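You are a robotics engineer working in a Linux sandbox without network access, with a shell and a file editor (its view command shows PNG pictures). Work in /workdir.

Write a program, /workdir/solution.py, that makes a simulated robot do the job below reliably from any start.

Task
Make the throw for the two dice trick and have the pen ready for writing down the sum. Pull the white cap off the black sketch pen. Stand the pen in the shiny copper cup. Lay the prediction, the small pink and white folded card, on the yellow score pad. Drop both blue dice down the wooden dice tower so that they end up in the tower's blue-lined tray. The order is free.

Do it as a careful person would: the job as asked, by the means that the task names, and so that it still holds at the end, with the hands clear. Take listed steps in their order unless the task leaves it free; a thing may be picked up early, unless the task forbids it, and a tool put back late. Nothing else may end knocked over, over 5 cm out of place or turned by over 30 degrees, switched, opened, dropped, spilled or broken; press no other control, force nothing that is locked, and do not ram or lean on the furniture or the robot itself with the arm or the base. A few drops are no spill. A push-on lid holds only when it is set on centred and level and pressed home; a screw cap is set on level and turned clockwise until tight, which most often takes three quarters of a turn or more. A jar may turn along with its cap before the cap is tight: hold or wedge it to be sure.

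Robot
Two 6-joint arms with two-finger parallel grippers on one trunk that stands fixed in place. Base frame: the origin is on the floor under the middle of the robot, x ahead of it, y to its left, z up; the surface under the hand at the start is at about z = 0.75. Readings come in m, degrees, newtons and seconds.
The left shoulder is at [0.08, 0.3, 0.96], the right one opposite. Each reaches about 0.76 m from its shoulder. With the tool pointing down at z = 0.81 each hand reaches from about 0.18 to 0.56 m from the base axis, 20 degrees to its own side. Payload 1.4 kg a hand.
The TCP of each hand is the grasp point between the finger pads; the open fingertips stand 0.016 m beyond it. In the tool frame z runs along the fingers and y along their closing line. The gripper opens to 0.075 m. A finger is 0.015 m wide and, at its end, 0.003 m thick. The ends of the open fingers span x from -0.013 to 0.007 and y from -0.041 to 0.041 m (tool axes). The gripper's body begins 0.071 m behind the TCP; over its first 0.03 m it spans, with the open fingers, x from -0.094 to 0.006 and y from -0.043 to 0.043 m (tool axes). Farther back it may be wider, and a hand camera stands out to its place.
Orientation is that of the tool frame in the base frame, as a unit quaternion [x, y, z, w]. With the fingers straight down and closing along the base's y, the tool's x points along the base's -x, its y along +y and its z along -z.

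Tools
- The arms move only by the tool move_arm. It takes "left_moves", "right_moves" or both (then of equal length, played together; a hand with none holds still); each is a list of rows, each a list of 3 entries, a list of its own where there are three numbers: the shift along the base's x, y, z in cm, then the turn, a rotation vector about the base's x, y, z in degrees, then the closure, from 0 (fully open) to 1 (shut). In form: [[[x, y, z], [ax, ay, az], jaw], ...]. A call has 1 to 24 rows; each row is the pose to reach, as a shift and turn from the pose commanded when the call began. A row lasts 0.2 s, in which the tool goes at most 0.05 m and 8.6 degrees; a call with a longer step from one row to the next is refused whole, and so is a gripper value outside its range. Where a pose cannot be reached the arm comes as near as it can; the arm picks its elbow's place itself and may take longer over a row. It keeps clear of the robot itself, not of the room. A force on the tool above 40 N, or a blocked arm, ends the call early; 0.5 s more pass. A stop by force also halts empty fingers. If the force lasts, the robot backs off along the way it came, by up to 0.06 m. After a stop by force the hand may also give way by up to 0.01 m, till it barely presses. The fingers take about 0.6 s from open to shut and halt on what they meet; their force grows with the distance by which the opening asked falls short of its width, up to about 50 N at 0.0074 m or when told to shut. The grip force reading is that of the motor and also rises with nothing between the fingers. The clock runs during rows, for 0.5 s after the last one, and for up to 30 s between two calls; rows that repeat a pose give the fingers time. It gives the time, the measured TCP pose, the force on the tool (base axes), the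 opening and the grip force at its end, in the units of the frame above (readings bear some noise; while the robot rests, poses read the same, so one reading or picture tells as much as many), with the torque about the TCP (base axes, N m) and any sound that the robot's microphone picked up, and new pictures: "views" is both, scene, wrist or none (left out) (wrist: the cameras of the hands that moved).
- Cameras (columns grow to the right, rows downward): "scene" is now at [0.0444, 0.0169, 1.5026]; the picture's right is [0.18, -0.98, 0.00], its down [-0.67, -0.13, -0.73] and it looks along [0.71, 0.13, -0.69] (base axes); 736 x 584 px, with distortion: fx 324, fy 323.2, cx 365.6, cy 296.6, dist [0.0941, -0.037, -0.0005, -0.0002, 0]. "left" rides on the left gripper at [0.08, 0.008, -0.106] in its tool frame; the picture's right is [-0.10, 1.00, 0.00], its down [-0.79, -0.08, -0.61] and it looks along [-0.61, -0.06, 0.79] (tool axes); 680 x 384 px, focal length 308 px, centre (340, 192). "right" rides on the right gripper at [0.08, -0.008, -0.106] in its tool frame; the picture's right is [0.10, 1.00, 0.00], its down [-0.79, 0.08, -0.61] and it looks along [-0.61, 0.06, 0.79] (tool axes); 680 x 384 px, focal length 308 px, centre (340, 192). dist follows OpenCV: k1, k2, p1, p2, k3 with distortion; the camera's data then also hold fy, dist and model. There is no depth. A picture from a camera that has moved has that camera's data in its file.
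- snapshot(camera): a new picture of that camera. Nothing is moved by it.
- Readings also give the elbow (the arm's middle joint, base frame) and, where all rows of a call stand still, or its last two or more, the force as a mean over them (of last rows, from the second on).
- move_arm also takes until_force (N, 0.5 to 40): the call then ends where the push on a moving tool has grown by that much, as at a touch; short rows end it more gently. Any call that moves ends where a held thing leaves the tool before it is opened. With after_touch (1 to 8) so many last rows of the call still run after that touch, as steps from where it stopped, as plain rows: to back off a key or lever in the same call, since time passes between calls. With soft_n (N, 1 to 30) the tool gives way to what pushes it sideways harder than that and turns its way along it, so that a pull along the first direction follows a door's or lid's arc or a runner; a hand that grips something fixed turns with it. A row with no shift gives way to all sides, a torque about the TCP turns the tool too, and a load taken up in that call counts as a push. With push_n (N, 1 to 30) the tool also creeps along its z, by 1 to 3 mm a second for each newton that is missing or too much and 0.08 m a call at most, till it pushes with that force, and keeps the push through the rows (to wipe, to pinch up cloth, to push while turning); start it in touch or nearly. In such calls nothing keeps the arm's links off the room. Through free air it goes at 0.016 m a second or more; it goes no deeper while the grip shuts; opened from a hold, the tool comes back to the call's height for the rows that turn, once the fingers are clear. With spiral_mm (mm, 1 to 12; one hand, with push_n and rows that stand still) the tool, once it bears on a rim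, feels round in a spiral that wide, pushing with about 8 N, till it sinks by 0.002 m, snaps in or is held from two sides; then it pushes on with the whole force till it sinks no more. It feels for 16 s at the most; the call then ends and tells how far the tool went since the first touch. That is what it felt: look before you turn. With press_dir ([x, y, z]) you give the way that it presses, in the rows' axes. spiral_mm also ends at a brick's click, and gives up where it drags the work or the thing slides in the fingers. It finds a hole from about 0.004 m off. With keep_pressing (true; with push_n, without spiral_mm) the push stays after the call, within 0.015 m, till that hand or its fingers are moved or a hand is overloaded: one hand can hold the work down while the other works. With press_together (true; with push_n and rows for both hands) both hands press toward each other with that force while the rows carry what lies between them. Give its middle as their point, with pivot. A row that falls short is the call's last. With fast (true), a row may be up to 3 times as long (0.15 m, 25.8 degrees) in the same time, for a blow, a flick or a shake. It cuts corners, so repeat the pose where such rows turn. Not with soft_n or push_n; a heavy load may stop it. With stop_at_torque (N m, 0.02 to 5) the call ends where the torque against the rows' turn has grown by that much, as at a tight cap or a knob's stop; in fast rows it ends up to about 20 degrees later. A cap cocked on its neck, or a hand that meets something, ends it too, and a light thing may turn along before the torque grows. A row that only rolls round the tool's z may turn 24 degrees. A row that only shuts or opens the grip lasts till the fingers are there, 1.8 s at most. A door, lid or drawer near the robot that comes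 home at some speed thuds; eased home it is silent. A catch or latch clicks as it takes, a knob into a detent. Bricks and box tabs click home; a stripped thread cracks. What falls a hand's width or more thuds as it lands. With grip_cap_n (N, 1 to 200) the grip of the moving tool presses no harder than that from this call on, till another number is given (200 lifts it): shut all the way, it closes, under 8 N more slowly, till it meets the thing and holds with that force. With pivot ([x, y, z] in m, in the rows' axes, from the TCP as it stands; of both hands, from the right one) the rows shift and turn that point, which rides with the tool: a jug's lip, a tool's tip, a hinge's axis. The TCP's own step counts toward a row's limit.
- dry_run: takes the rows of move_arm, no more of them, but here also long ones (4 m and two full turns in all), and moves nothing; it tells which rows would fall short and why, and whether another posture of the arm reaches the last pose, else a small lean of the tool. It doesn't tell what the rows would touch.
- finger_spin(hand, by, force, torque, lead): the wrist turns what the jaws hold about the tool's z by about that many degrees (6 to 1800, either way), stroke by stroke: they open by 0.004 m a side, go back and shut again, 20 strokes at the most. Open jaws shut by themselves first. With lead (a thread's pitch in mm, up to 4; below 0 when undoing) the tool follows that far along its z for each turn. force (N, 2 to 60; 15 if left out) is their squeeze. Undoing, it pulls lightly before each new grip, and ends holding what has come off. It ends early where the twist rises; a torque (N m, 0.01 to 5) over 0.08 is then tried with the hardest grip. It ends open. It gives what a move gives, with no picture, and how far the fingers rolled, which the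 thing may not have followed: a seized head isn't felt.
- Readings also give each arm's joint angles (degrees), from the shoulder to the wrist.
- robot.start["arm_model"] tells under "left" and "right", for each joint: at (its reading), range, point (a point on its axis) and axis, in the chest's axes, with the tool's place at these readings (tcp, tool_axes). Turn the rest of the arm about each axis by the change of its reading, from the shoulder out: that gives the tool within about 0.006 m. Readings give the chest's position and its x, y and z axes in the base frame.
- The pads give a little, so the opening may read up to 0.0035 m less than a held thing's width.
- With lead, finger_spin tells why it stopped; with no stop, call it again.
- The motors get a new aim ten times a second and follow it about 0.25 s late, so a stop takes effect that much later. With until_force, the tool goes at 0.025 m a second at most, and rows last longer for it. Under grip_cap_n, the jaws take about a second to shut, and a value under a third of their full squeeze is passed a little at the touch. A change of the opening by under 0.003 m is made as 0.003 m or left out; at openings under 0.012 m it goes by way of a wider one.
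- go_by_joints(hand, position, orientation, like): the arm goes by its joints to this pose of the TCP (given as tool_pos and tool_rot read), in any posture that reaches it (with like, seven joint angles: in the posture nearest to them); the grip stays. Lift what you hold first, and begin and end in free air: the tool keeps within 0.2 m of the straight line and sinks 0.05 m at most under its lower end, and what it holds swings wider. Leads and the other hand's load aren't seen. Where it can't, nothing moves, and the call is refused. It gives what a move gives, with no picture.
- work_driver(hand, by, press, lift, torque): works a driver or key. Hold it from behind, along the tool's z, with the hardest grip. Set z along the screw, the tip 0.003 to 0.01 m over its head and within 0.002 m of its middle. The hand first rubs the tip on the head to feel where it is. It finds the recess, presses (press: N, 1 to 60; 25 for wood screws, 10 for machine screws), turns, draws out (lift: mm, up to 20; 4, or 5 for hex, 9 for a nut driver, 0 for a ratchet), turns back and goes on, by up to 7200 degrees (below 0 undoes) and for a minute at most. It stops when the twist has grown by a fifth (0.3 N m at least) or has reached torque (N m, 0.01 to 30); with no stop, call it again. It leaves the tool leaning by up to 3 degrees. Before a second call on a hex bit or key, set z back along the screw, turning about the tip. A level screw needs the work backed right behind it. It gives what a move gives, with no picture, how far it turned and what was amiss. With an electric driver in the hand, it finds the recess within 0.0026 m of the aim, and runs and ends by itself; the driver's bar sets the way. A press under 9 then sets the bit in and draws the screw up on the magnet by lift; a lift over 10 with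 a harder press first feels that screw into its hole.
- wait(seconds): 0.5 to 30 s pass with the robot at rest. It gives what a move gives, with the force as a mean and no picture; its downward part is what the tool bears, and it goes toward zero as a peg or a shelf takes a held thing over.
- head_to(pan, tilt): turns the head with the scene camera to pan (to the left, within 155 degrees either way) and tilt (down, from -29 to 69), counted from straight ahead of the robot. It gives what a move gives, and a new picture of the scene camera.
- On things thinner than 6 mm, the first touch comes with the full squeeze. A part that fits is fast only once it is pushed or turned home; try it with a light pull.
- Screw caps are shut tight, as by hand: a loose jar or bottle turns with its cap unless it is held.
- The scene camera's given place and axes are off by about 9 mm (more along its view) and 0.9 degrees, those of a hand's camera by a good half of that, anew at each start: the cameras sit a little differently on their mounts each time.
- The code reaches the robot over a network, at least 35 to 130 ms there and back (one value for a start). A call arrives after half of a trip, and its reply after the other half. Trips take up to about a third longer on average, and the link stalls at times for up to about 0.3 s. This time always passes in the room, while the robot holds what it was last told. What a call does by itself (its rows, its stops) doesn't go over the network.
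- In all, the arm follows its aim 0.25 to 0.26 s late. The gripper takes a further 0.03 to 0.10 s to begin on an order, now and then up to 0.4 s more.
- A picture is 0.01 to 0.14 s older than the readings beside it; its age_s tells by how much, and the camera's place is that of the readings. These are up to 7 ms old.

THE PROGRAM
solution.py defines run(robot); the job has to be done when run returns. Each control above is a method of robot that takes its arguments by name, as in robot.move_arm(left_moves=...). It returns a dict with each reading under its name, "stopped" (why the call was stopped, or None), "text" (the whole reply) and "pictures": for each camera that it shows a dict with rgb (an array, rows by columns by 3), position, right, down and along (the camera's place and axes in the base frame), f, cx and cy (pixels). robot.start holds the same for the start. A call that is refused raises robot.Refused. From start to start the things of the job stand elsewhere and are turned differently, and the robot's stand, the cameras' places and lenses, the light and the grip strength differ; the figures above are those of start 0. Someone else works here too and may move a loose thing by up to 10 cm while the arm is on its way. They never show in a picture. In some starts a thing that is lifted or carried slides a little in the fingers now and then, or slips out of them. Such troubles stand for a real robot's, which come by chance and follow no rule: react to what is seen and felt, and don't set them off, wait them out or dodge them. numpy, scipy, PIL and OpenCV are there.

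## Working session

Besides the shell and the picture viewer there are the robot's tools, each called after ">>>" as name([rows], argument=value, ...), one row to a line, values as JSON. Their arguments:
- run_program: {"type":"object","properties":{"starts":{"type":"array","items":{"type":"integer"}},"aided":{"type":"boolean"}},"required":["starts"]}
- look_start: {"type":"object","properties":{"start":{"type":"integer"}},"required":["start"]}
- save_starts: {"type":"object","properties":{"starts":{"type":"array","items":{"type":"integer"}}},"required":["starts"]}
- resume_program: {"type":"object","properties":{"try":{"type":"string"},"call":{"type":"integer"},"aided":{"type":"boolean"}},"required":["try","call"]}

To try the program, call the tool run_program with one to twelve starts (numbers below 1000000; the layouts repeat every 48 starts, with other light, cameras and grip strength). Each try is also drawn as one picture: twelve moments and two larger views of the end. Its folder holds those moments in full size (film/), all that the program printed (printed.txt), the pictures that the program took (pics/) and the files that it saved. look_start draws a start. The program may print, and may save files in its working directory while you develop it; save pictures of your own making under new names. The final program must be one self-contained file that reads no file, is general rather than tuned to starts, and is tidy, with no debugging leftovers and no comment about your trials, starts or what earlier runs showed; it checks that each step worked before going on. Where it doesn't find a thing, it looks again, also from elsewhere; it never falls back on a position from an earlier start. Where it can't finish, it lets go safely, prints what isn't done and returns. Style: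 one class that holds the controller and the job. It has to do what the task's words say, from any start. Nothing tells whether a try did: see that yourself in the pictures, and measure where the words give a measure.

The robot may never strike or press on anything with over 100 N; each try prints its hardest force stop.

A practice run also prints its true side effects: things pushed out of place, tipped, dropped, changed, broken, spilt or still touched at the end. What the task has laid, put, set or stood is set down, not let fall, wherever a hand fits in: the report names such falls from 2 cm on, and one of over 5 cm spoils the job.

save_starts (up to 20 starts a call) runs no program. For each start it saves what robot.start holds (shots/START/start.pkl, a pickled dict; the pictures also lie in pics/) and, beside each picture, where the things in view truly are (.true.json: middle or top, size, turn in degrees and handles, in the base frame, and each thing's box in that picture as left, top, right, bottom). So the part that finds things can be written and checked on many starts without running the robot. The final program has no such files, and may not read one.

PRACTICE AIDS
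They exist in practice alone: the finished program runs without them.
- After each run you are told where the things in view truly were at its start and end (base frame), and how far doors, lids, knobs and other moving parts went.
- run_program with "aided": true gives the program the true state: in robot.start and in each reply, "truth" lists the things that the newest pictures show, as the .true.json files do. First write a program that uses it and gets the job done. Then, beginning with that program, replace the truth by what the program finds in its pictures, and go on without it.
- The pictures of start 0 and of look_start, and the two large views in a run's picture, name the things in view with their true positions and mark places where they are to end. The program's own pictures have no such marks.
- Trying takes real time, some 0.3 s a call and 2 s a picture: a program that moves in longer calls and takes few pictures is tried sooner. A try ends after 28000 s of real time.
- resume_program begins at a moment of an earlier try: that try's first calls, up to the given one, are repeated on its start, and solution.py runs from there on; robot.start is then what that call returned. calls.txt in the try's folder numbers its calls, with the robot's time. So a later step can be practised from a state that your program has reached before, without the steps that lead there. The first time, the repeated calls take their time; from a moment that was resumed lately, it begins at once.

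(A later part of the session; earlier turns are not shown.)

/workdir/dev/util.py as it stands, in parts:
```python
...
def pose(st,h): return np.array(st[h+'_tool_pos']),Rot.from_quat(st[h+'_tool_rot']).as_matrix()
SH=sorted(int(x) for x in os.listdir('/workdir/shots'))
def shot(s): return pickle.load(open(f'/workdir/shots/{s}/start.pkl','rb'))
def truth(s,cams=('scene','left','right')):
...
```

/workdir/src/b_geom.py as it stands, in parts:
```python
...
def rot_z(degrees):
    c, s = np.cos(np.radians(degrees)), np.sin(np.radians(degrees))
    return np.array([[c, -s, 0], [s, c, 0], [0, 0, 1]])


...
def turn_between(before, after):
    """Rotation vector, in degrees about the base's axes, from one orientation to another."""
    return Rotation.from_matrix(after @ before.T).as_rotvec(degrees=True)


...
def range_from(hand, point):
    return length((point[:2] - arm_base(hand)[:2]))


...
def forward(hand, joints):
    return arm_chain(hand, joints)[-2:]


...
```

```bash
cd /workdir; cat src/c_vision.py; cat dev/util.py; cat dev/mont.py; cat dev/exp_base.py; cat dev/mk.sh
```

```text
# ---------------------------------------------------------------------------- pictures

def ramp(values, low, high):
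    return np.clip((values - low) / (high - low), 0, 1)


def make_view(picture, zoom=1.0):
    """A picture without lens distortion, split into log colour ratios and brightness."""
    lens = np.array([[picture["f"], 0, picture["cx"]], [0, picture.get("fy", picture["f"]), picture["cy"]], [0, 0, 1]])
    rgb = np.asarray(picture["rgb"], np.float32)
    zoomed = np.diag([zoom, zoom, 1.0]) @ lens
    if zoom != 1.0 or "dist" in picture:
        size = (int(rgb.shape[1] * zoom), int(rgb.shape[0] * zoom))
        maps = cv2.initUndistortRectifyMap(lens, np.array(picture.get("dist", [0.0] * 5), float), None, zoomed,
                                           size, cv2.CV_32FC1)
        rgb = cv2.remap(rgb, *maps, cv2.INTER_LINEAR)
    smooth = cv2.GaussianBlur(rgb, (0, 0), 0.9) + 4
    return {"lens": zoomed, "red": np.log(smooth[..., 0] / smooth[..., 1]),
            "warm": np.log(smooth[..., 1] / smooth[..., 2]), "light": smooth[..., 1],
            "valid": np.ones(rgb.shape[:2], np.float32), "at": np.array(picture["position"], float),
            "axes": np.array([picture["right"], picture["down"], picture["along"]], float)}


def project(view, points):
    seen = (points - view["at"]) @ view["axes"].T @ view["lens"].T
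    return seen[..., :2] / np.maximum(seen[..., 2:], 0.005)


def sight_lines(view, pixels):
    """Directions, in the camera's own axes, through pixels."""
    return np.c_[pixels, np.ones(len(pixels))] @ np.linalg.inv(view["lens"]).T


def onto_level(at, directions, height):
    return at + directions * (height - at[2]) / np.minimum(directions[:, 2:], -1e-3)


def pixel_on_level(view, pixel, height):
    return onto_level(view["at"], sight_lines(view, np.array([pixel], float)) @ view["axes"], height)[0]


def map_points(cells, height=TABLE):
    return np.c_[MAP_CORNER + MAP_CELL * np.asarray(cells, float), np.full(len(cells), height)]


def map_cells(points):
    cells = np.rint((np.atleast_2d(points)[:, :2] - MAP_CORNER) / MAP_CELL).astype(int)
    return tuple(np.clip(cells, 0, np.array(MAP_SHAPE) - 1).T)


def to_map(view, image, height=TABLE):
    """An image laid flat on a level plane: rows run along x, columns along y."""
    plane = np.array([[0, MAP_CELL, MAP_CORNER[0]], [MAP_CELL, 0, MAP_CORNER[1]], [0, 0, height]])
    plane[:, 2] -= view["at"]
    warp = view["lens"] @ view["axes"] @ plane
    flat = cv2.warpPerspective(image, warp, MAP_SHAPE[::-1], flags=cv2.INTER_LINEAR | cv2.WARP_INVERSE_MAP)
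    rows, columns = np.ogrid[:MAP_SHAPE[0], :MAP_SHAPE[1]]
    return flat * (warp[2, 0] * columns + warp[2, 1] * rows + warp[2, 2] > 0.02)


def paint(image, view, solids, value, margin=0):
    """Draws the outlines of convex solids, filled, into an image."""
    for solid in solids:
        hull = cv2.convexHull(np.clip(project(view, solid), -4000, 4000).astype(np.int32))
        cv2.fillConvexPoly(image, hull, value)
        if margin:
            cv2.polylines(image, [hull], True, value, 2 * margin)
    return image


def bare_table(view):
    red, warm = view["red"], view["warm"]
    bare = (red > 0.24) & (red + warm < 1.3) & (warm > -0.3) & (warm < 0.05 + 0.45 * red)
    return bare.astype(np.float32) * view["valid"]


def table_pattern(view, farthest=2.0):
    """The table top's mottling on the map, with even contrast, and where it is known."""
    known = to_map(view, cv2.erode(bare_table(view), np.ones((9, 9)))) > 0.99
    rows, columns = np.ogrid[:MAP_SHAPE[0], :MAP_SHAPE[1]]
    below = (view["at"][:2] - MAP_CORNER) / MAP_CELL
    known = (known & (np.hypot(rows - below[0], columns - below[1]) * MAP_CELL < farthest)).astype(np.float32)
    red = to_map(view, view["red"]).astype(np.float32)

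    def local_mean(image, size):
        return cv2.GaussianBlur(image * known, (0, 0), size) / (cv2.GaussianBlur(known, (0, 0), size) + 1e-3)

    detail = local_mean(red, 1.2) - local_mean(red, 4.5)
    return np.clip(detail / (local_mean(np.abs(detail), 8) + 0.003), -2.5, 2.5) * known, known


def match_patches(seen, reference, reach, most=70, half=14):
    """Map cells of patches of one table pattern, and where they lie in another."""
    (pattern, known), (target, target_known) = seen, reference
    size, border = 2 * half + 1, half + reach
    usable = (cv2.blur(known, (size, size)) > 0.7) & (cv2.blur(target_known, (size, size)) > 0.5)
    target = np.pad(target, border)
    cells = np.argwhere(usable[half:-half:6, half:-half:6]) * 6 + half
    sources, found = [], []
    for row, column in cells[np.random.default_rng(0).permutation(len(cells))[:most]]:
        fit = cv2.matchTemplate(target[row:row + 2 * border + 1, column:column + 2 * border + 1],
                                pattern[row - half:row + half + 1, column - half:column + half + 1],
                                cv2.TM_CCOEFF_NORMED)
        i, j = np.unravel_index(fit.argmax(), fit.shape)
        if fit[i, j] > 0.4 and 0 < min(i, j) and max(i, j) < 2 * reach:
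            peak = [(a - c) / (2 * min(a - 2 * b + c, -1e-6)) for a, b, c in (fit[i - 1:i + 2, j], fit[i, j - 1:j + 2])]
            sources.append((row, column))
            found.append((row + i - reach + peak[0], column + j - reach + peak[1]))
    return np.array(sources, float), np.array(found, float)


def agreeing_matches(sources, found, tolerance):
    """Only the matches that one view of a plane explains."""
    if len(sources) < 10:
        return [], []
    _, agree = cv2.findHomography(sources, found, cv2.RANSAC, tolerance)
    agree = np.zeros(len(sources), bool) if agree is None else agree.ravel() > 0
    if agree.sum() < max(10, 0.3 * len(sources)):
        return [], []
    return map_points(sources[agree]), map_points(found[agree])


def climb(score, start, steps, rounds=4):
    """Pattern search for a high score; returns the score and its place."""
    best, steps = np.array(start, float), np.array(steps, float)
    top = score(best)
    moves = np.vstack([np.eye(len(best)), -np.eye(len(best))])
    for _ in range(rounds):
        for _ in range(12):
            before = top
            for move in moves:
                trial = best + move * steps
                value = score(trial)
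                if value > top:
                    top, best = value, trial
            if top == before:
                break
        steps = steps / 2
    return top, best


def sample(image, pixels):
    pixels = np.asarray(pixels, np.float32).reshape(-1, 1, 2)
    return cv2.remap(image, pixels, None, cv2.INTER_LINEAR, borderMode=cv2.BORDER_REPLICATE).ravel()


def camera_shift(red, lens, mount):
    """How far a hand's camera sits from its given place, from the outline of the open fingers."""
    corners = np.array([(6, 21.3, -45), (6, 7.3, -10), (6, 5.4, 0), (6, 3.4, 12), (6, 1.5, 15.5), (2, 0, 15.3),
                        (-4, 0, 14), (-15, 0, 4), (-29, 0, -9.5)]) / 1000 + [0, FULL_OPENING / 2, 0]
    stations = np.linspace(0, len(corners) - 1, 57)
    outline = np.stack([np.interp(stations, np.arange(len(corners)), corners[:, k]) for k in range(3)], axis=1)

    def contrast(shift, gap):
        total = 0.0
        for side in (1, -1):
            edge = project({"at": mount[0] + shift, "axes": mount[1], "lens": lens}, outline * [1, side, 1])
            along = np.gradient(edge, axis=0)
            outward = side * gap * along[:, ::-1] * [-1, 1] / np.linalg.norm(along, axis=1, keepdims=True)
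            total += np.clip(sample(red, edge + outward) - sample(red, edge - outward), -0.1, 0.35).mean()
        return total / 2

    grid = np.array(list(product(np.arange(-4, 5) * 0.0025, repeat=3)))
    _, shift = climb(lambda s: contrast(s, 4.0), max(grid, key=lambda s: contrast(s, 5.0)), [0.001] * 3, 2)
    axes = mount[1] * [[1], [1], [3]]
    quality, step = climb(lambda s: contrast(shift + s @ axes, 1.8), np.zeros(3), [0.0005] * 3, 4)
    return shift + step @ axes, quality
import sys,json,pickle,os,glob,numpy as np,cv2
sys.path.insert(0,'/workdir/dev')
from kin import *
from mont import montage
np.set_printoptions(precision=4,suppress=True,linewidth=200)
def proj(p,P):
    R=np.array([p['right'],p['down'],p['along']]);q=(np.atleast_2d(P)-p['position'])@R.T;x,y=q[:,0]/q[:,2],q[:,1]/q[:,2]
    if 'dist' in p:
        k=p['dist'];r2=x*x+y*y;g=1+k[0]*r2+k[1]*r2*r2+k[4]*r2**3
        x,y=x*g+2*k[2]*x*y+k[3]*(r2+2*x*x),y*g+k[2]*(r2+2*y*y)+2*k[3]*x*y
    return np.stack([p['f']*x+p['cx'],p.get('fy',p['f'])*y+p['cy']],1)
def pose(st,h): return np.array(st[h+'_tool_pos']),Rot.from_quat(st[h+'_tool_rot']).as_matrix()
SH=sorted(int(x) for x in os.listdir('/workdir/shots'))
def shot(s): return pickle.load(open(f'/workdir/shots/{s}/start.pkl','rb'))
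def truth(s,cams=('scene','left','right')):
    th={}
    for k in [x for x in SH if x%48==s%48]:
      for c in cams:
        for t in json.load(open(f'/workdir/shots/{k}/pics/000_{c}.true.json'))['things']:
            t=dict(t);t.pop('box',None);th.setdefault((t['name'],tuple(t.get('centre',t.get('top')))),t)
    out={}
    for (n,_),t in th.items(): out.setdefault(n,[]).append(t)
    return out
def boxes(s,c): return json.load(open(f'/workdir/shots/{s}/pics/000_{c}.true.json'))['things']
import sys,cv2,numpy as np
def montage(files,out,cols=2,scale=1.0,crop=None):
    ims=[]
    for f in files:
        im=cv2.imread(f) if isinstance(f,str) else f
        if crop: im=im[crop[1]:crop[3],crop[0]:crop[2]]
        im=cv2.resize(im,None,fx=scale,fy=scale,interpolation=cv2.INTER_CUBIC if scale>1 else cv2.INTER_AREA)
        if isinstance(f,str): cv2.putText(im,f[-34:],(3,14),0,0.45,(0,255,255),1)
        ims.append(im)
    h=max(i.shape[0] for i in ims);w=max(i.shape[1] for i in ims)
    rows=(len(ims)+cols-1)//cols
    M=np.zeros((rows*h,cols*w,3),np.uint8)
    for k,i in enumerate(ims):
        M[k//cols*h:k//cols*h+i.shape[0],k%cols*w:k%cols*w+i.shape[1]]=i
    cv2.imwrite(out,M)
if __name__=='__main__':
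    montage(sys.argv[4:],sys.argv[1],int(sys.argv[2]),float(sys.argv[3]))
import os,sys,time,pickle,json
np.set_printoptions(precision=4,suppress=True,linewidth=200)
class B:
    def __init__(s,robot):
        s.r=robot;s.st=robot.start;s.log=[]
        s.cmd={h:s.pose(h) for h in('left','right')};s.jaw={'left':0,'right':0}
    def pose(s,h): return np.array(s.st[h+'_tool_pos']),Rot.from_quat(s.st[h+'_tool_rot']).as_matrix()
    def go(s,targets,views=None,speed=1,**kw):
        n=1;D={}
        for h,(p,R) in targets.items():
            dp=np.array(p)-s.cmd[h][0];dr=np.degrees(Rot.from_matrix(R@s.cmd[h][1].T).as_rotvec());D[h]=dp,dr
            n=max(n,int(np.ceil(max(np.linalg.norm(dp)/(0.04*speed),np.linalg.norm(dr)/(8*speed)))))
        n=min(n,23)
        a={h+'_moves':[[list(dp*100*k/n),list(dr*k/n),s.jaw[h]] for k in list(range(1,n+1))+[n]] for h,(dp,dr) in D.items()}
        if views: a['views']=views
        s.st=s.r.move_arm(**a,**kw)
        for h,(p,R) in targets.items(): s.cmd[h]=(np.array(p),R)
        s.log.append(dict(cmd=dict(s.cmd),st=s.st))
        if s.st['stopped']: print('STOP',s.st['stopped'])
        return s.st
    def save(s): pickle.dump(s.log,open('log.pkl','wb'))
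def ok(h,p,R,m=4):
    q,sl=ik(h,np.array(p,float),R)
    return sl>0.004 and (q>LIM[:,0]+m).all() and (q<LIM[:,1]-m).all()
def park(b):
    b.go({'left':([0.27,0.3,0.93],tool(0,0)),'right':([0.27,-0.3,0.93],tool(0,0))})
    b.go({'left':([0.15,0.52,0.95],tool(70,0)),'right':([0.15,-0.52,0.95],tool(-70,0))})
#!/bin/bash
cd /workdir; (sed '/^if __name__/,$d' dev/kin.py; cat dev/exp_base.py; cat "$@") > solution.py
```

View /workdir/start0/pics/000_scene.png

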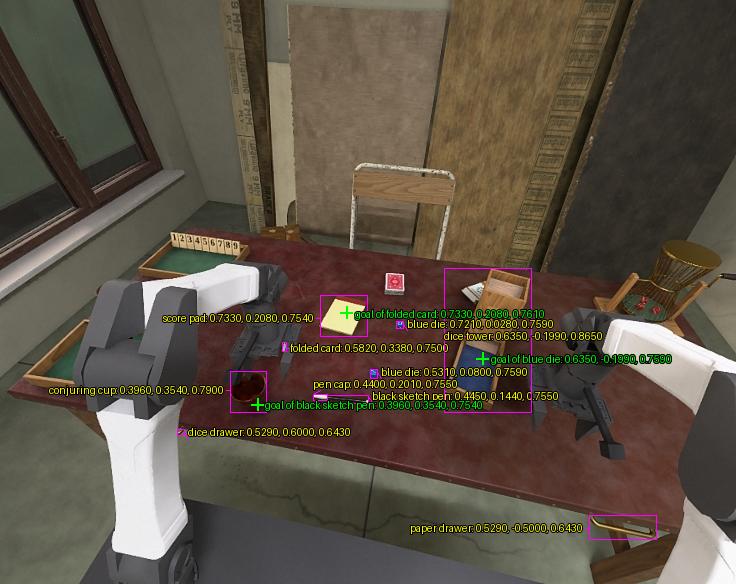

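```bash
cd /workdir; cat dev/kin.py; cat dev/fit1.py; cat dev/exp3.py; python3 -c "
import sys;sys.path.insert(0,'dev')
from util import *
for n,v in truth(0).items():
  for t in v: print(t)
s=shot(0);print(s.keys());print({k:(v if k!='rgb' else v.shape) for k,v in s['pictures']['left'].items()})
"
```

```text
import numpy as np
from scipy.spatial.transform import Rotation as Rot
L1,L2,L3,BEND=0.264,0.2522,0.074,np.radians(13.76)
WT=np.array([0.044,0,0.1663])
LIM=np.array([[-148,173],[-88,118],[2,175],[-88,88],[2,178],[-118,118]],float)
def rx(a): c,s=np.cos(a),np.sin(a); return np.array([[1,0,0],[0,c,-s],[0,s,c]])
def ry(a): c,s=np.cos(a),np.sin(a); return np.array([[c,0,s],[0,1,0],[-s,0,c]])
def rz(a): c,s=np.cos(a),np.sin(a); return np.array([[c,-s,0],[s,c,0],[0,0,1]])
def fk(hand,q,full=False):
    sg=1 if hand=='left' else -1
    q=np.radians(q)
    b=np.array([0.06,0.3*sg,0.96]);R=rz(-sg*q[0]);s=b+R@[0.02,0,0]
    e=s+R@ry(q[1])@[0,0,L1];w=e+R@ry(q[1]+q[2]-BEND)@[0,0,L2]
    R=R@ry(q[1]+q[2]+q[3]);W=w+R@[0,0,L3]
    R=R@rx(-sg*(q[4]-np.pi/2))@rz(-sg*q[5])
    if full: return W+R@WT,R,s,e,w,W
    return W+R@WT,R
def ik(hand,p,R):
    sg=1 if hand=='left' else -1
    W=p-R@WT-np.array([0.06,0.3*sg,0.96]);az=np.arctan2(W[1],W[0])
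    M=rz(-az)@R;z=M[:,2]
    pitch=np.arctan2(z[0],z[2])%(2*np.pi);side=-np.arcsin(np.clip(z[1],-1,1))
    N=(ry(pitch)@rx(side)).T@M;roll=np.arctan2(N[1,0],N[0,0])
    r=np.hypot(W[0],W[1])-0.02-L3*np.sin(pitch);h=W[2]-L3*np.cos(pitch)
    d=np.hypot(r,h)
    c=np.clip((d*d-L1*L1-L2*L2)/(2*L1*L2),-1,1);el=np.arccos(c)
    sh=np.arctan2(r,h)-np.arctan2(L2*np.sin(el),L1+L2*np.cos(el))
    q=np.degrees([-sg*az,sh,el+BEND,pitch-sh-el-BEND,np.pi/2-sg*side,-sg*roll])
    return q,L1+L2-d
def tool(az,tilt=0,lean=0):
    """closing axis level; camera trails; az = heading of the fingers' tilt"""
    return rz(np.radians(az))@rx(np.radians(lean))@ry(np.pi-np.radians(tilt))
if __name__=='__main__':
    import pickle
    np.set_printoptions(precision=4,suppress=True)
    for s in (0,9,12):
        d=pickle.load(open(f'shots/{s}/start.pkl','rb'))
        for h in('left','right'):
            q=np.delete(d['arm_model'][h]['at'],2);p,R=fk(h,q)
            print(p-d[h+'_tool_pos'],np.degrees((Rot.from_matrix(R)*Rot.from_quat(d[h+'_tool_rot']).inv()).as_rotvec()),ik(h,p,R)[0]-q)
    for h in('left','right'):
        q=np.array([20,30,80,20,70,40.]);print(ik(h,*fk(h,q)))
    print(tool(0,30))
from util import *
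from fit0 import torque
from scipy.optimize import least_squares
def fit(run,mode,show=False):
    D=pickle.load(open(run+'/reg.pkl','rb'));head=D[0]['head'];HR=np.array([head['right'],head['down'],head['along']])
    rng=np.random.default_rng(0)
    if show: print([(d['n'],round(d['med'],1),round(float(d['sc']),2)) for d in D if d['sc']<0.6 or d['med']>2])
    D=[d for d in D if d['sc']>0.55 and d['med']<2.5]
    for d in D:
        u,X=d['true']['corr'];k=rng.permutation(len(u))[:40];g=d['given']
        d['n2']=(u[k]-[g['cx'],g['cy']])/g['f'];d['C']=np.array([g['right'],g['down'],g['along']])@d['R']
        q=(X[k]-head['position'])@HR.T;d['h2']=q[:,:2]/q[:,2:];d['o']=d['R'].T@(g['position']-d['P']);d['q2']=ik(d['h'],d['P'],d['R'])[0];d['tau']=torque(d['h'],d['q2'])
    on=lambda c,v:v if c in mode else 1e-7
    sig=np.r_[[0.01]*3,[0.006]*3,np.tile(np.r_[[3]*6,[0.006]*3,[0.003]*3,[on('c',0.3)]*6,[on('s',0.3)]*6,[on('g',0.01)]*6,on('w',0.02),on('w',0.02)],2),on('f',0.02),on('f',0.02)]
    def res(y,split=False):
        x=y*sig;r=[];H=Rot.from_rotvec(x[:3]).as_matrix();ho=head['position']+x[3:6]
        for d in D:
            a=x[6:38] if d['h']=='left' else x[38:70]
            P,R=fk(d['h'],d['q2']+a[:6]+a[12:18]*d['tau']+a[18:24]*np.tanh(d['tau']/0.05)+a[24:30]*(d['q2']-[0,30,80,50,90,0]))
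            n=d['n2']*(1+a[30]+a[31]*(d['n2']**2).sum(1,keepdims=True))
            o=P+R@(d['o']+a[9:12]);ray=np.c_[n,np.ones(len(n))]@d['C']@Rot.from_rotvec(a[6:9]).as_matrix().T@R.T
            n=d['h2']*(1+x[70]+x[71]*(d['h2']**2).sum(1,keepdims=True))
            hr=np.c_[n,np.ones(len(n))]@HR@H.T
            r.append(((o+ray*(0.75-o[2])/ray[:,2:])-(ho+hr*(0.75-ho[2])/hr[:,2:]))[:,:2]*1e3)
        if split: return r
        return np.r_[np.concatenate(r).ravel()/3,y]
    s=least_squares(res,np.zeros(72),loss='soft_l1');x=s.x*sig;r=res(s.x,True)
    print(run[-7:],mode,'rms',np.sqrt(np.mean(np.concatenate(r)**2)).round(2),'per-view',np.sqrt(np.mean([a.mean(0)**2 for a in r])).round(2),'head',np.degrees(x[:3]).round(2),(x[3:6]*1e3).round(1),x[70:].round(3))
    if show:
      for a in(x[6:38],x[38:70]): print('  dq',a[:6].round(2),'cam',np.degrees(a[6:9]).round(2),(a[9:12]*1e3).round(1),'c',a[13:17].round(2),'s',a[19:23].round(2),'g',a[24:30].round(3),'w',a[30:].round(3))
for run in sys.argv[1:]:
    for mode in('','c','s','g','w','f','csgwf'): fit(run,mode,len(mode)>3)
PTS=np.array([[0,.04,.016],[0,-.04,.016],[0,0,0],[.006,.06,-.06],[.006,-.06,-.06],[-.094,.06,-.06],[-.094,-.06,-.06],[-.045,.06,-.06],[-.045,-.06,-.06],[-.094,0,-.06],[.1,0,-.11],[.05,0,-.11],[-.044,0,-.166],[-.12,0,-.166],[-.05,.05,-.03],[-.05,-.05,-.03]])
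def run(robot):
    b=B(robot)
    park(b)
    st=robot.head_to(pan=0,tilt=55);b.log.append(dict(cmd=dict(b.cmd),st=st))
    T={t['name']:t for t in st['truth']};tw=T['dice tower'];cup=np.array(T['conjuring cup']['centre'])
    def clear(h,p,R):
        if not ok(h,p,R): return False
        X=PTS@R.T+p
        if X[:,2].min()<0.80: return False
        l=(X-tw['centre'])@rz(np.radians(tw['yaw']))
        if ((abs(l[:,0])<0.1)&(l[:,1]>-0.02)&(l[:,1]<0.18)&(X[:,2]<1.03)).any(): return False
        if ((abs(l[:,0])<0.09)&(abs(l[:,1])<0.17)&(X[:,2]<0.82)).any(): return False
        if ((np.hypot(*(X-cup)[:,:2].T)<0.075)&(X[:,2]<0.86)).any(): return False
        return True
    rng=np.random.default_rng(int(abs(tw['yaw'])))
    for h,sg in(('left',1),('right',-1)):
        b.go({h:([0.27,0.3*sg,0.93],tool(0,0))})
        k=0
        for it in range(20000):
            p=np.array([rng.uniform(.33,.68),sg*rng.uniform(-.12,.42),rng.uniform(.82,.92)])
            az=np.degrees(np.arctan2(p[1]-.3*sg,p[0]-.06))
            R=tool(np.clip(az+rng.uniform(-90,90),-85,40),rng.uniform(-25,25),rng.uniform(-15,15))
            p0,R0=b.cmd[h];dr=Rot.from_matrix(R@R0.T).as_rotvec()
            if not all(clear(h,p0+(p-p0)*t,Rot.from_rotvec(dr*t).as_matrix()@R0) for t in np.linspace(1,0.1,12)): continue
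            b.go({h:(p,R)},views='wrist');k+=1
            if k%4==0:
                for d in([0.015,0,0],[0,0.015,0],[0,0,0.015],[0,0,0]):
                    if ok(h,p+d,R,1): b.go({h:(p+d,R)},views='wrist')
            if k==12: break
        p0,R0=b.cmd[h]
        b.go({h:([p0[0]*0.5+0.15,p0[1],0.95],R0)}) if ok(h,[p0[0]*0.5+0.15,p0[1],0.95],R0) else None
        b.go({h:([0.27,0.3*sg,0.93],tool(0,0))});b.go({h:([0.15,0.52*sg,0.95],tool(70*sg,0))})
    b.save()
{'name': 'black sketch pen', 'centre': [0.445, 0.144, 0.755], 'size': [0.008, 0.008, 0.128], 'yaw': -85.0, 'tilt': 90, 'foot_top_z': [0.75, 0.759]}
{'name': 'copper cup', 'top': [0.396, 0.354, 0.754], 'size': [0.033, 0.033], 'yaw': -2.0}
{'name': 'folded card', 'centre': [0.582, 0.338, 0.75], 'size': [0.044, 0.029, 0.001], 'yaw': 8.0, 'tilt': 0, 'foot_top_z': [0.75, 0.751]}
{'name': 'score pad', 'centre': [0.733, 0.208, 0.754], 'size': [0.105, 0.148, 0.008], 'yaw': -98.0, 'tilt': 0, 'foot_top_z': [0.75, 0.758]}
{'name': 'blue die', 'centre': [0.531, 0.08, 0.759], 'size': [0.018, 0.018, 0.018], 'yaw': -82.0, 'tilt': 0, 'foot_top_z': [0.75, 0.768]}
{'name': 'blue die', 'centre': [0.721, 0.028, 0.759], 'size': [0.018, 0.018, 0.018], 'yaw': 0.0, 'tilt': 0, 'foot_top_z': [0.75, 0.768]}
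{'name': 'dice tower', 'centre': [0.635, -0.199, 0.865], 'size': [0.112, 0.27, 0.23], 'yaw': -105.0, 'tilt': 0, 'foot_top_z': [0.75, 0.98]}
{'name': 'conjuring cup', 'centre': [0.396, 0.354, 0.79], 'size': [0.078, 0.076, 0.081], 'yaw': -2.0, 'tilt': 0, 'foot_top_z': [0.75, 0.831]}
{'name': 'pen cap', 'centre': [0.44, 0.201, 0.755], 'size': [0.01, 0.01, 0.034], 'yaw': -85.0, 'tilt': 90, 'foot_top_z': [0.75, 0.76]}
{'name': 'folded card leaf', 'centre': [0.583, 0.331, 0.764], 'moves': 'turns', 'axis': [0.99, 0.14, 0.0], 'pivot': [0.562, 0.321, 0.751], 'now': 0.3, 'shut_open': [-50.0, 120.0]}
{'name': 'paper drawer', 'centre': [0.529, -0.5, 0.643], 'handles': [[0.325, -0.5, 0.662]], 'moves': 'slides', 'axis': [-1.0, 0.0, 0.0], 'now': 0.0, 'shut_open': [0.0, 0.3]}
{'name': 'dice drawer', 'centre': [0.529, 0.6, 0.643], 'handles': [[0.325, 0.6, 0.662]], 'moves': 'slides', 'axis': [-1.0, 0.0, 0.0], 'now': 0.0, 'shut_open': [0.0, 0.3]}
dict_keys(['stopped', 'text', 'time', 'left_tool_pos', 'left_tool_rot', 'left_force', 'left_ft_torque', 'left_width', 'left_gripper_force', 'left_joint angles', 'left_elbow', 'right_tool_pos', 'right_tool_rot', 'right_force', 'right_ft_torque', 'right_width', 'right_gripper_force', 'right_joint angles', 'right_elbow', 'chest position', 'chest axes', 'head pan, tilt', 'pictures', 'arm_model'])
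{'position': array([0.3179, 0.3101, 0.9914]), 'right': array([0.0974, 0.9952, 0.0017]), 'down': array([ 0.7842, -0.0778,  0.6157]), 'along': array([ 0.6129, -0.0586, -0.788 ]), 'f': 307.9, 'cx': 340.0, 'cy': 192.0, 'age_s': 0.042, 'rgb': (384, 680, 3)}
```

```bash
cd /workdir; cat > /tmp/a.py <<'E'
import sys;sys.path.insert(0,'/workdir/dev')
from util import *
exec(''.join(open(f'/workdir/src/{n}.py').read() for n in('a_head','b_geom','c_vision')))
print('chest',np.array([shot(s)['chest position'] for s in SH[:20]]).std(0))
L=pickle.load(open('runs/005_start0/log.pkl','rb'))
E=[]
for e in L:
    st=e['st']
    for h in HANDS:
        q=np.delete(st[h+'_joint angles'],2);p,R=forward(h,q);P,RR=pose(st,h);E.append(np.r_[(p-P)*1e3,turn_between(RR,R)])
print(np.mean(E,0),np.std(E,0))
print(L[5]['st']['text'])
for s in range(20):
    T=truth(s);tw=T['dice tower'][0];m=np.array(tw['centre'])+rot_z(tw['yaw'])@[0,0.083,0]
    c=np.array(T['conjuring cup'][0]['centre']);pd=np.array(T['score pad'][0]['centre']);cd=np.array(T['folded card'][0]['centre'])
    print(s,'dice',[(d['centre'][:2],int(d['yaw']),round(range_from('left',np.array(d['centre'])),3),round(range_from('right',np.array(d['centre'])),3)) for d in T['blue die']],'mouth',m[:2].round(2),int(tw['yaw']),round(range_from('left',m),2),round(range_from('right',m),2),'cup',round(range_from('left',c),2),'pad',round(range_from('left',pd),2),'card',round(range_from('left',cd),2))
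E
python3 /tmp/a.py
```

```text
chest [0.0001 0.0001 0.0001]
[-0.0623  0.0183 -0.0288  0.0048  0.0247  0.0154] [0.2212 0.2088 0.1842 0.0687 0.0569 0.0726]
time: 12.7
left_tool_pos: [0.5395, 0.3043, 0.899]
left_tool_rot: [-0.17, 0.975, -0.008, 0.139]
left_force: [-6.7, -1.0, 0.0]
left_ft_torque: [0.01, -0.03, -0.03]
left_width: 0.0749
left_gripper_force: 0.0
left_joint angles: [-1.6, 43.4, 0.0, 62.5, 58.1, 91.4, 17.9]
left_elbow: [0.261, 0.306, 1.1519]
right_tool_pos: [0.1477, -0.5189, 0.952]
right_tool_rot: [0.571, 0.821, -0.002, 0.001]
right_force: [-1.2, 2.6, -1.3]
right_ft_torque: [-0.07, 0.02, 0.03]
right_width: 0.0749
right_gripper_force: 0.0
right_joint angles: [-68.4, 1.8, 0.0, 109.0, 68.9, 90.1, 1.2]
right_elbow: [0.071, -0.3259, 1.2242]
left joints allow a turn about the tool's z of: [140.0, -100.0]
chest position: [0.0001, 0.0001, 0.96]
chest axes: [[1.0, 0.0001, 0.0], [-0.0001, 1.0, 0.0], [0.0, 0.0, 1.0]]
head pan, tilt: [0.1, 55.1]
0 dice [([0.531, 0.08], -82, 0.52, 0.605), ([0.721, 0.028], 0, 0.715, 0.738)] mouth [ 0.72 -0.22] -105 0.84 0.66 cup 0.34 pad 0.68 card 0.52
1 dice [([0.395, -0.07], 75, 0.499, 0.406), ([0.715, -0.148], -17, 0.794, 0.672)] mouth [ 0.64 -0.26] 23 0.81 0.59 cup 0.46 pad 0.65 card 0.37
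2 dice [([0.475, -0.095], 178, 0.573, 0.463), ([0.597, -0.015], 23, 0.623, 0.608)] mouth [ 0.58 -0.26] 26 0.76 0.52 cup 0.3 pad 0.54 card 0.37
3 dice [([0.427, -0.042], -93, 0.502, 0.449), ([0.56, 0.069], -114, 0.551, 0.621)] mouth [ 0.61 -0.3 ] -133 0.81 0.55 cup 0.38 pad 0.61 card 0.48
4 dice [([0.494, -0.049], -162, 0.557, 0.501), ([0.514, 0.031], 93, 0.528, 0.562)] mouth [ 0.62 -0.17] -38 0.73 0.57 cup 0.31 pad 0.58 card 0.39
5 dice [([0.458, -0.056], 126, 0.534, 0.467), ([0.653, -0.044], -161, 0.686, 0.646)] mouth [ 0.68 -0.27] -107 0.84 0.62 cup 0.35 pad 0.58 card 0.48
6 dice [([0.366, -0.062], -11, 0.474, 0.388), ([0.499, 0.021], 2, 0.52, 0.544)] mouth [ 0.57 -0.21] 19 0.72 0.52 cup 0.31 pad 0.57 card 0.4
7 dice [([0.381, 0.002], 88, 0.438, 0.441), ([0.649, 0.075], 141, 0.631, 0.698)] mouth [ 0.69 -0.05] -69 0.72 0.68 cup 0.27 pad 0.57 card 0.46
8 dice [([0.519, -0.091], -17, 0.603, 0.504), ([0.565, -0.002], -133, 0.588, 0.586)] mouth [ 0.67 -0.37] -179 0.91 0.62 cup 0.31 pad 0.61 card 0.45
9 dice [([0.459, 0.159], 101, 0.423, 0.608), ([0.502, 0.05], -105, 0.508, 0.564)] mouth [ 0.56 -0.35] -136 0.82 0.5 cup 0.25 pad 0.62 card 0.4
10 dice [([0.398, -0.063], -93, 0.496, 0.413), ([0.657, 0.02], 118, 0.659, 0.677)] mouth [ 0.58 -0.32] -128 0.81 0.52 cup 0.24 pad 0.53 card 0.44
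11 dice [([0.364, -0.079], 113, 0.486, 0.376), ([0.585, -0.125], -180, 0.675, 0.553)] mouth [ 0.48 -0.44] 133 0.85 0.45 cup 0.4 pad 0.64 card 0.36
12 dice [([0.458, -0.128], -160, 0.584, 0.434), ([0.642, -0.134], -80, 0.726, 0.605)] mouth [ 0.54 -0.26] -60 0.74 0.48 cup 0.25 pad 0.53 card 0.32
13 dice [([0.599, -0.084], 133, 0.662, 0.581), ([0.761, -0.121], -137, 0.818, 0.723)] mouth [ 0.65 -0.45] -155 0.95 0.61 cup 0.36 pad 0.66 card 0.53
14 dice [([0.47, 0.052], -29, 0.479, 0.54), ([0.549, -0.046], -157, 0.599, 0.551)] mouth [ 0.64 -0.31] -177 0.84 0.58 cup 0.35 pad 0.58 card 0.42
15 dice [([0.408, 0.068], 110, 0.418, 0.506), ([0.515, 0.074], -120, 0.508, 0.589)] mouth [0.64 0.01] -9 0.65 0.66 cup 0.25 pad 0.51 card 0.41
16 dice [([0.528, 0.068], -163, 0.522, 0.595), ([0.684, -0.015], 100, 0.699, 0.686)] mouth [ 0.56 -0.33] -178 0.8 0.51 cup 0.48 pad 0.64 card 0.47
17 dice [([0.436, -0.142], -173, 0.58, 0.408), ([0.657, -0.074], 131, 0.704, 0.638)] mouth [ 0.58 -0.26] -30 0.77 0.53 cup 0.27 pad 0.57 card 0.44
18 dice [([0.5, 0.002], 143, 0.531, 0.534), ([0.711, -0.037], 153, 0.733, 0.702)] mouth [ 0.69 -0.17] -78 0.78 0.64 cup 0.36 pad 0.56 card 0.51
19 dice [([0.436, 0.105], 169, 0.424, 0.553), ([0.52, 0.061], 127, 0.518, 0.585)] mouth [ 0.55 -0.3 ] -174 0.77 0.49 cup 0.28 pad 0.49 card 0.37
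```

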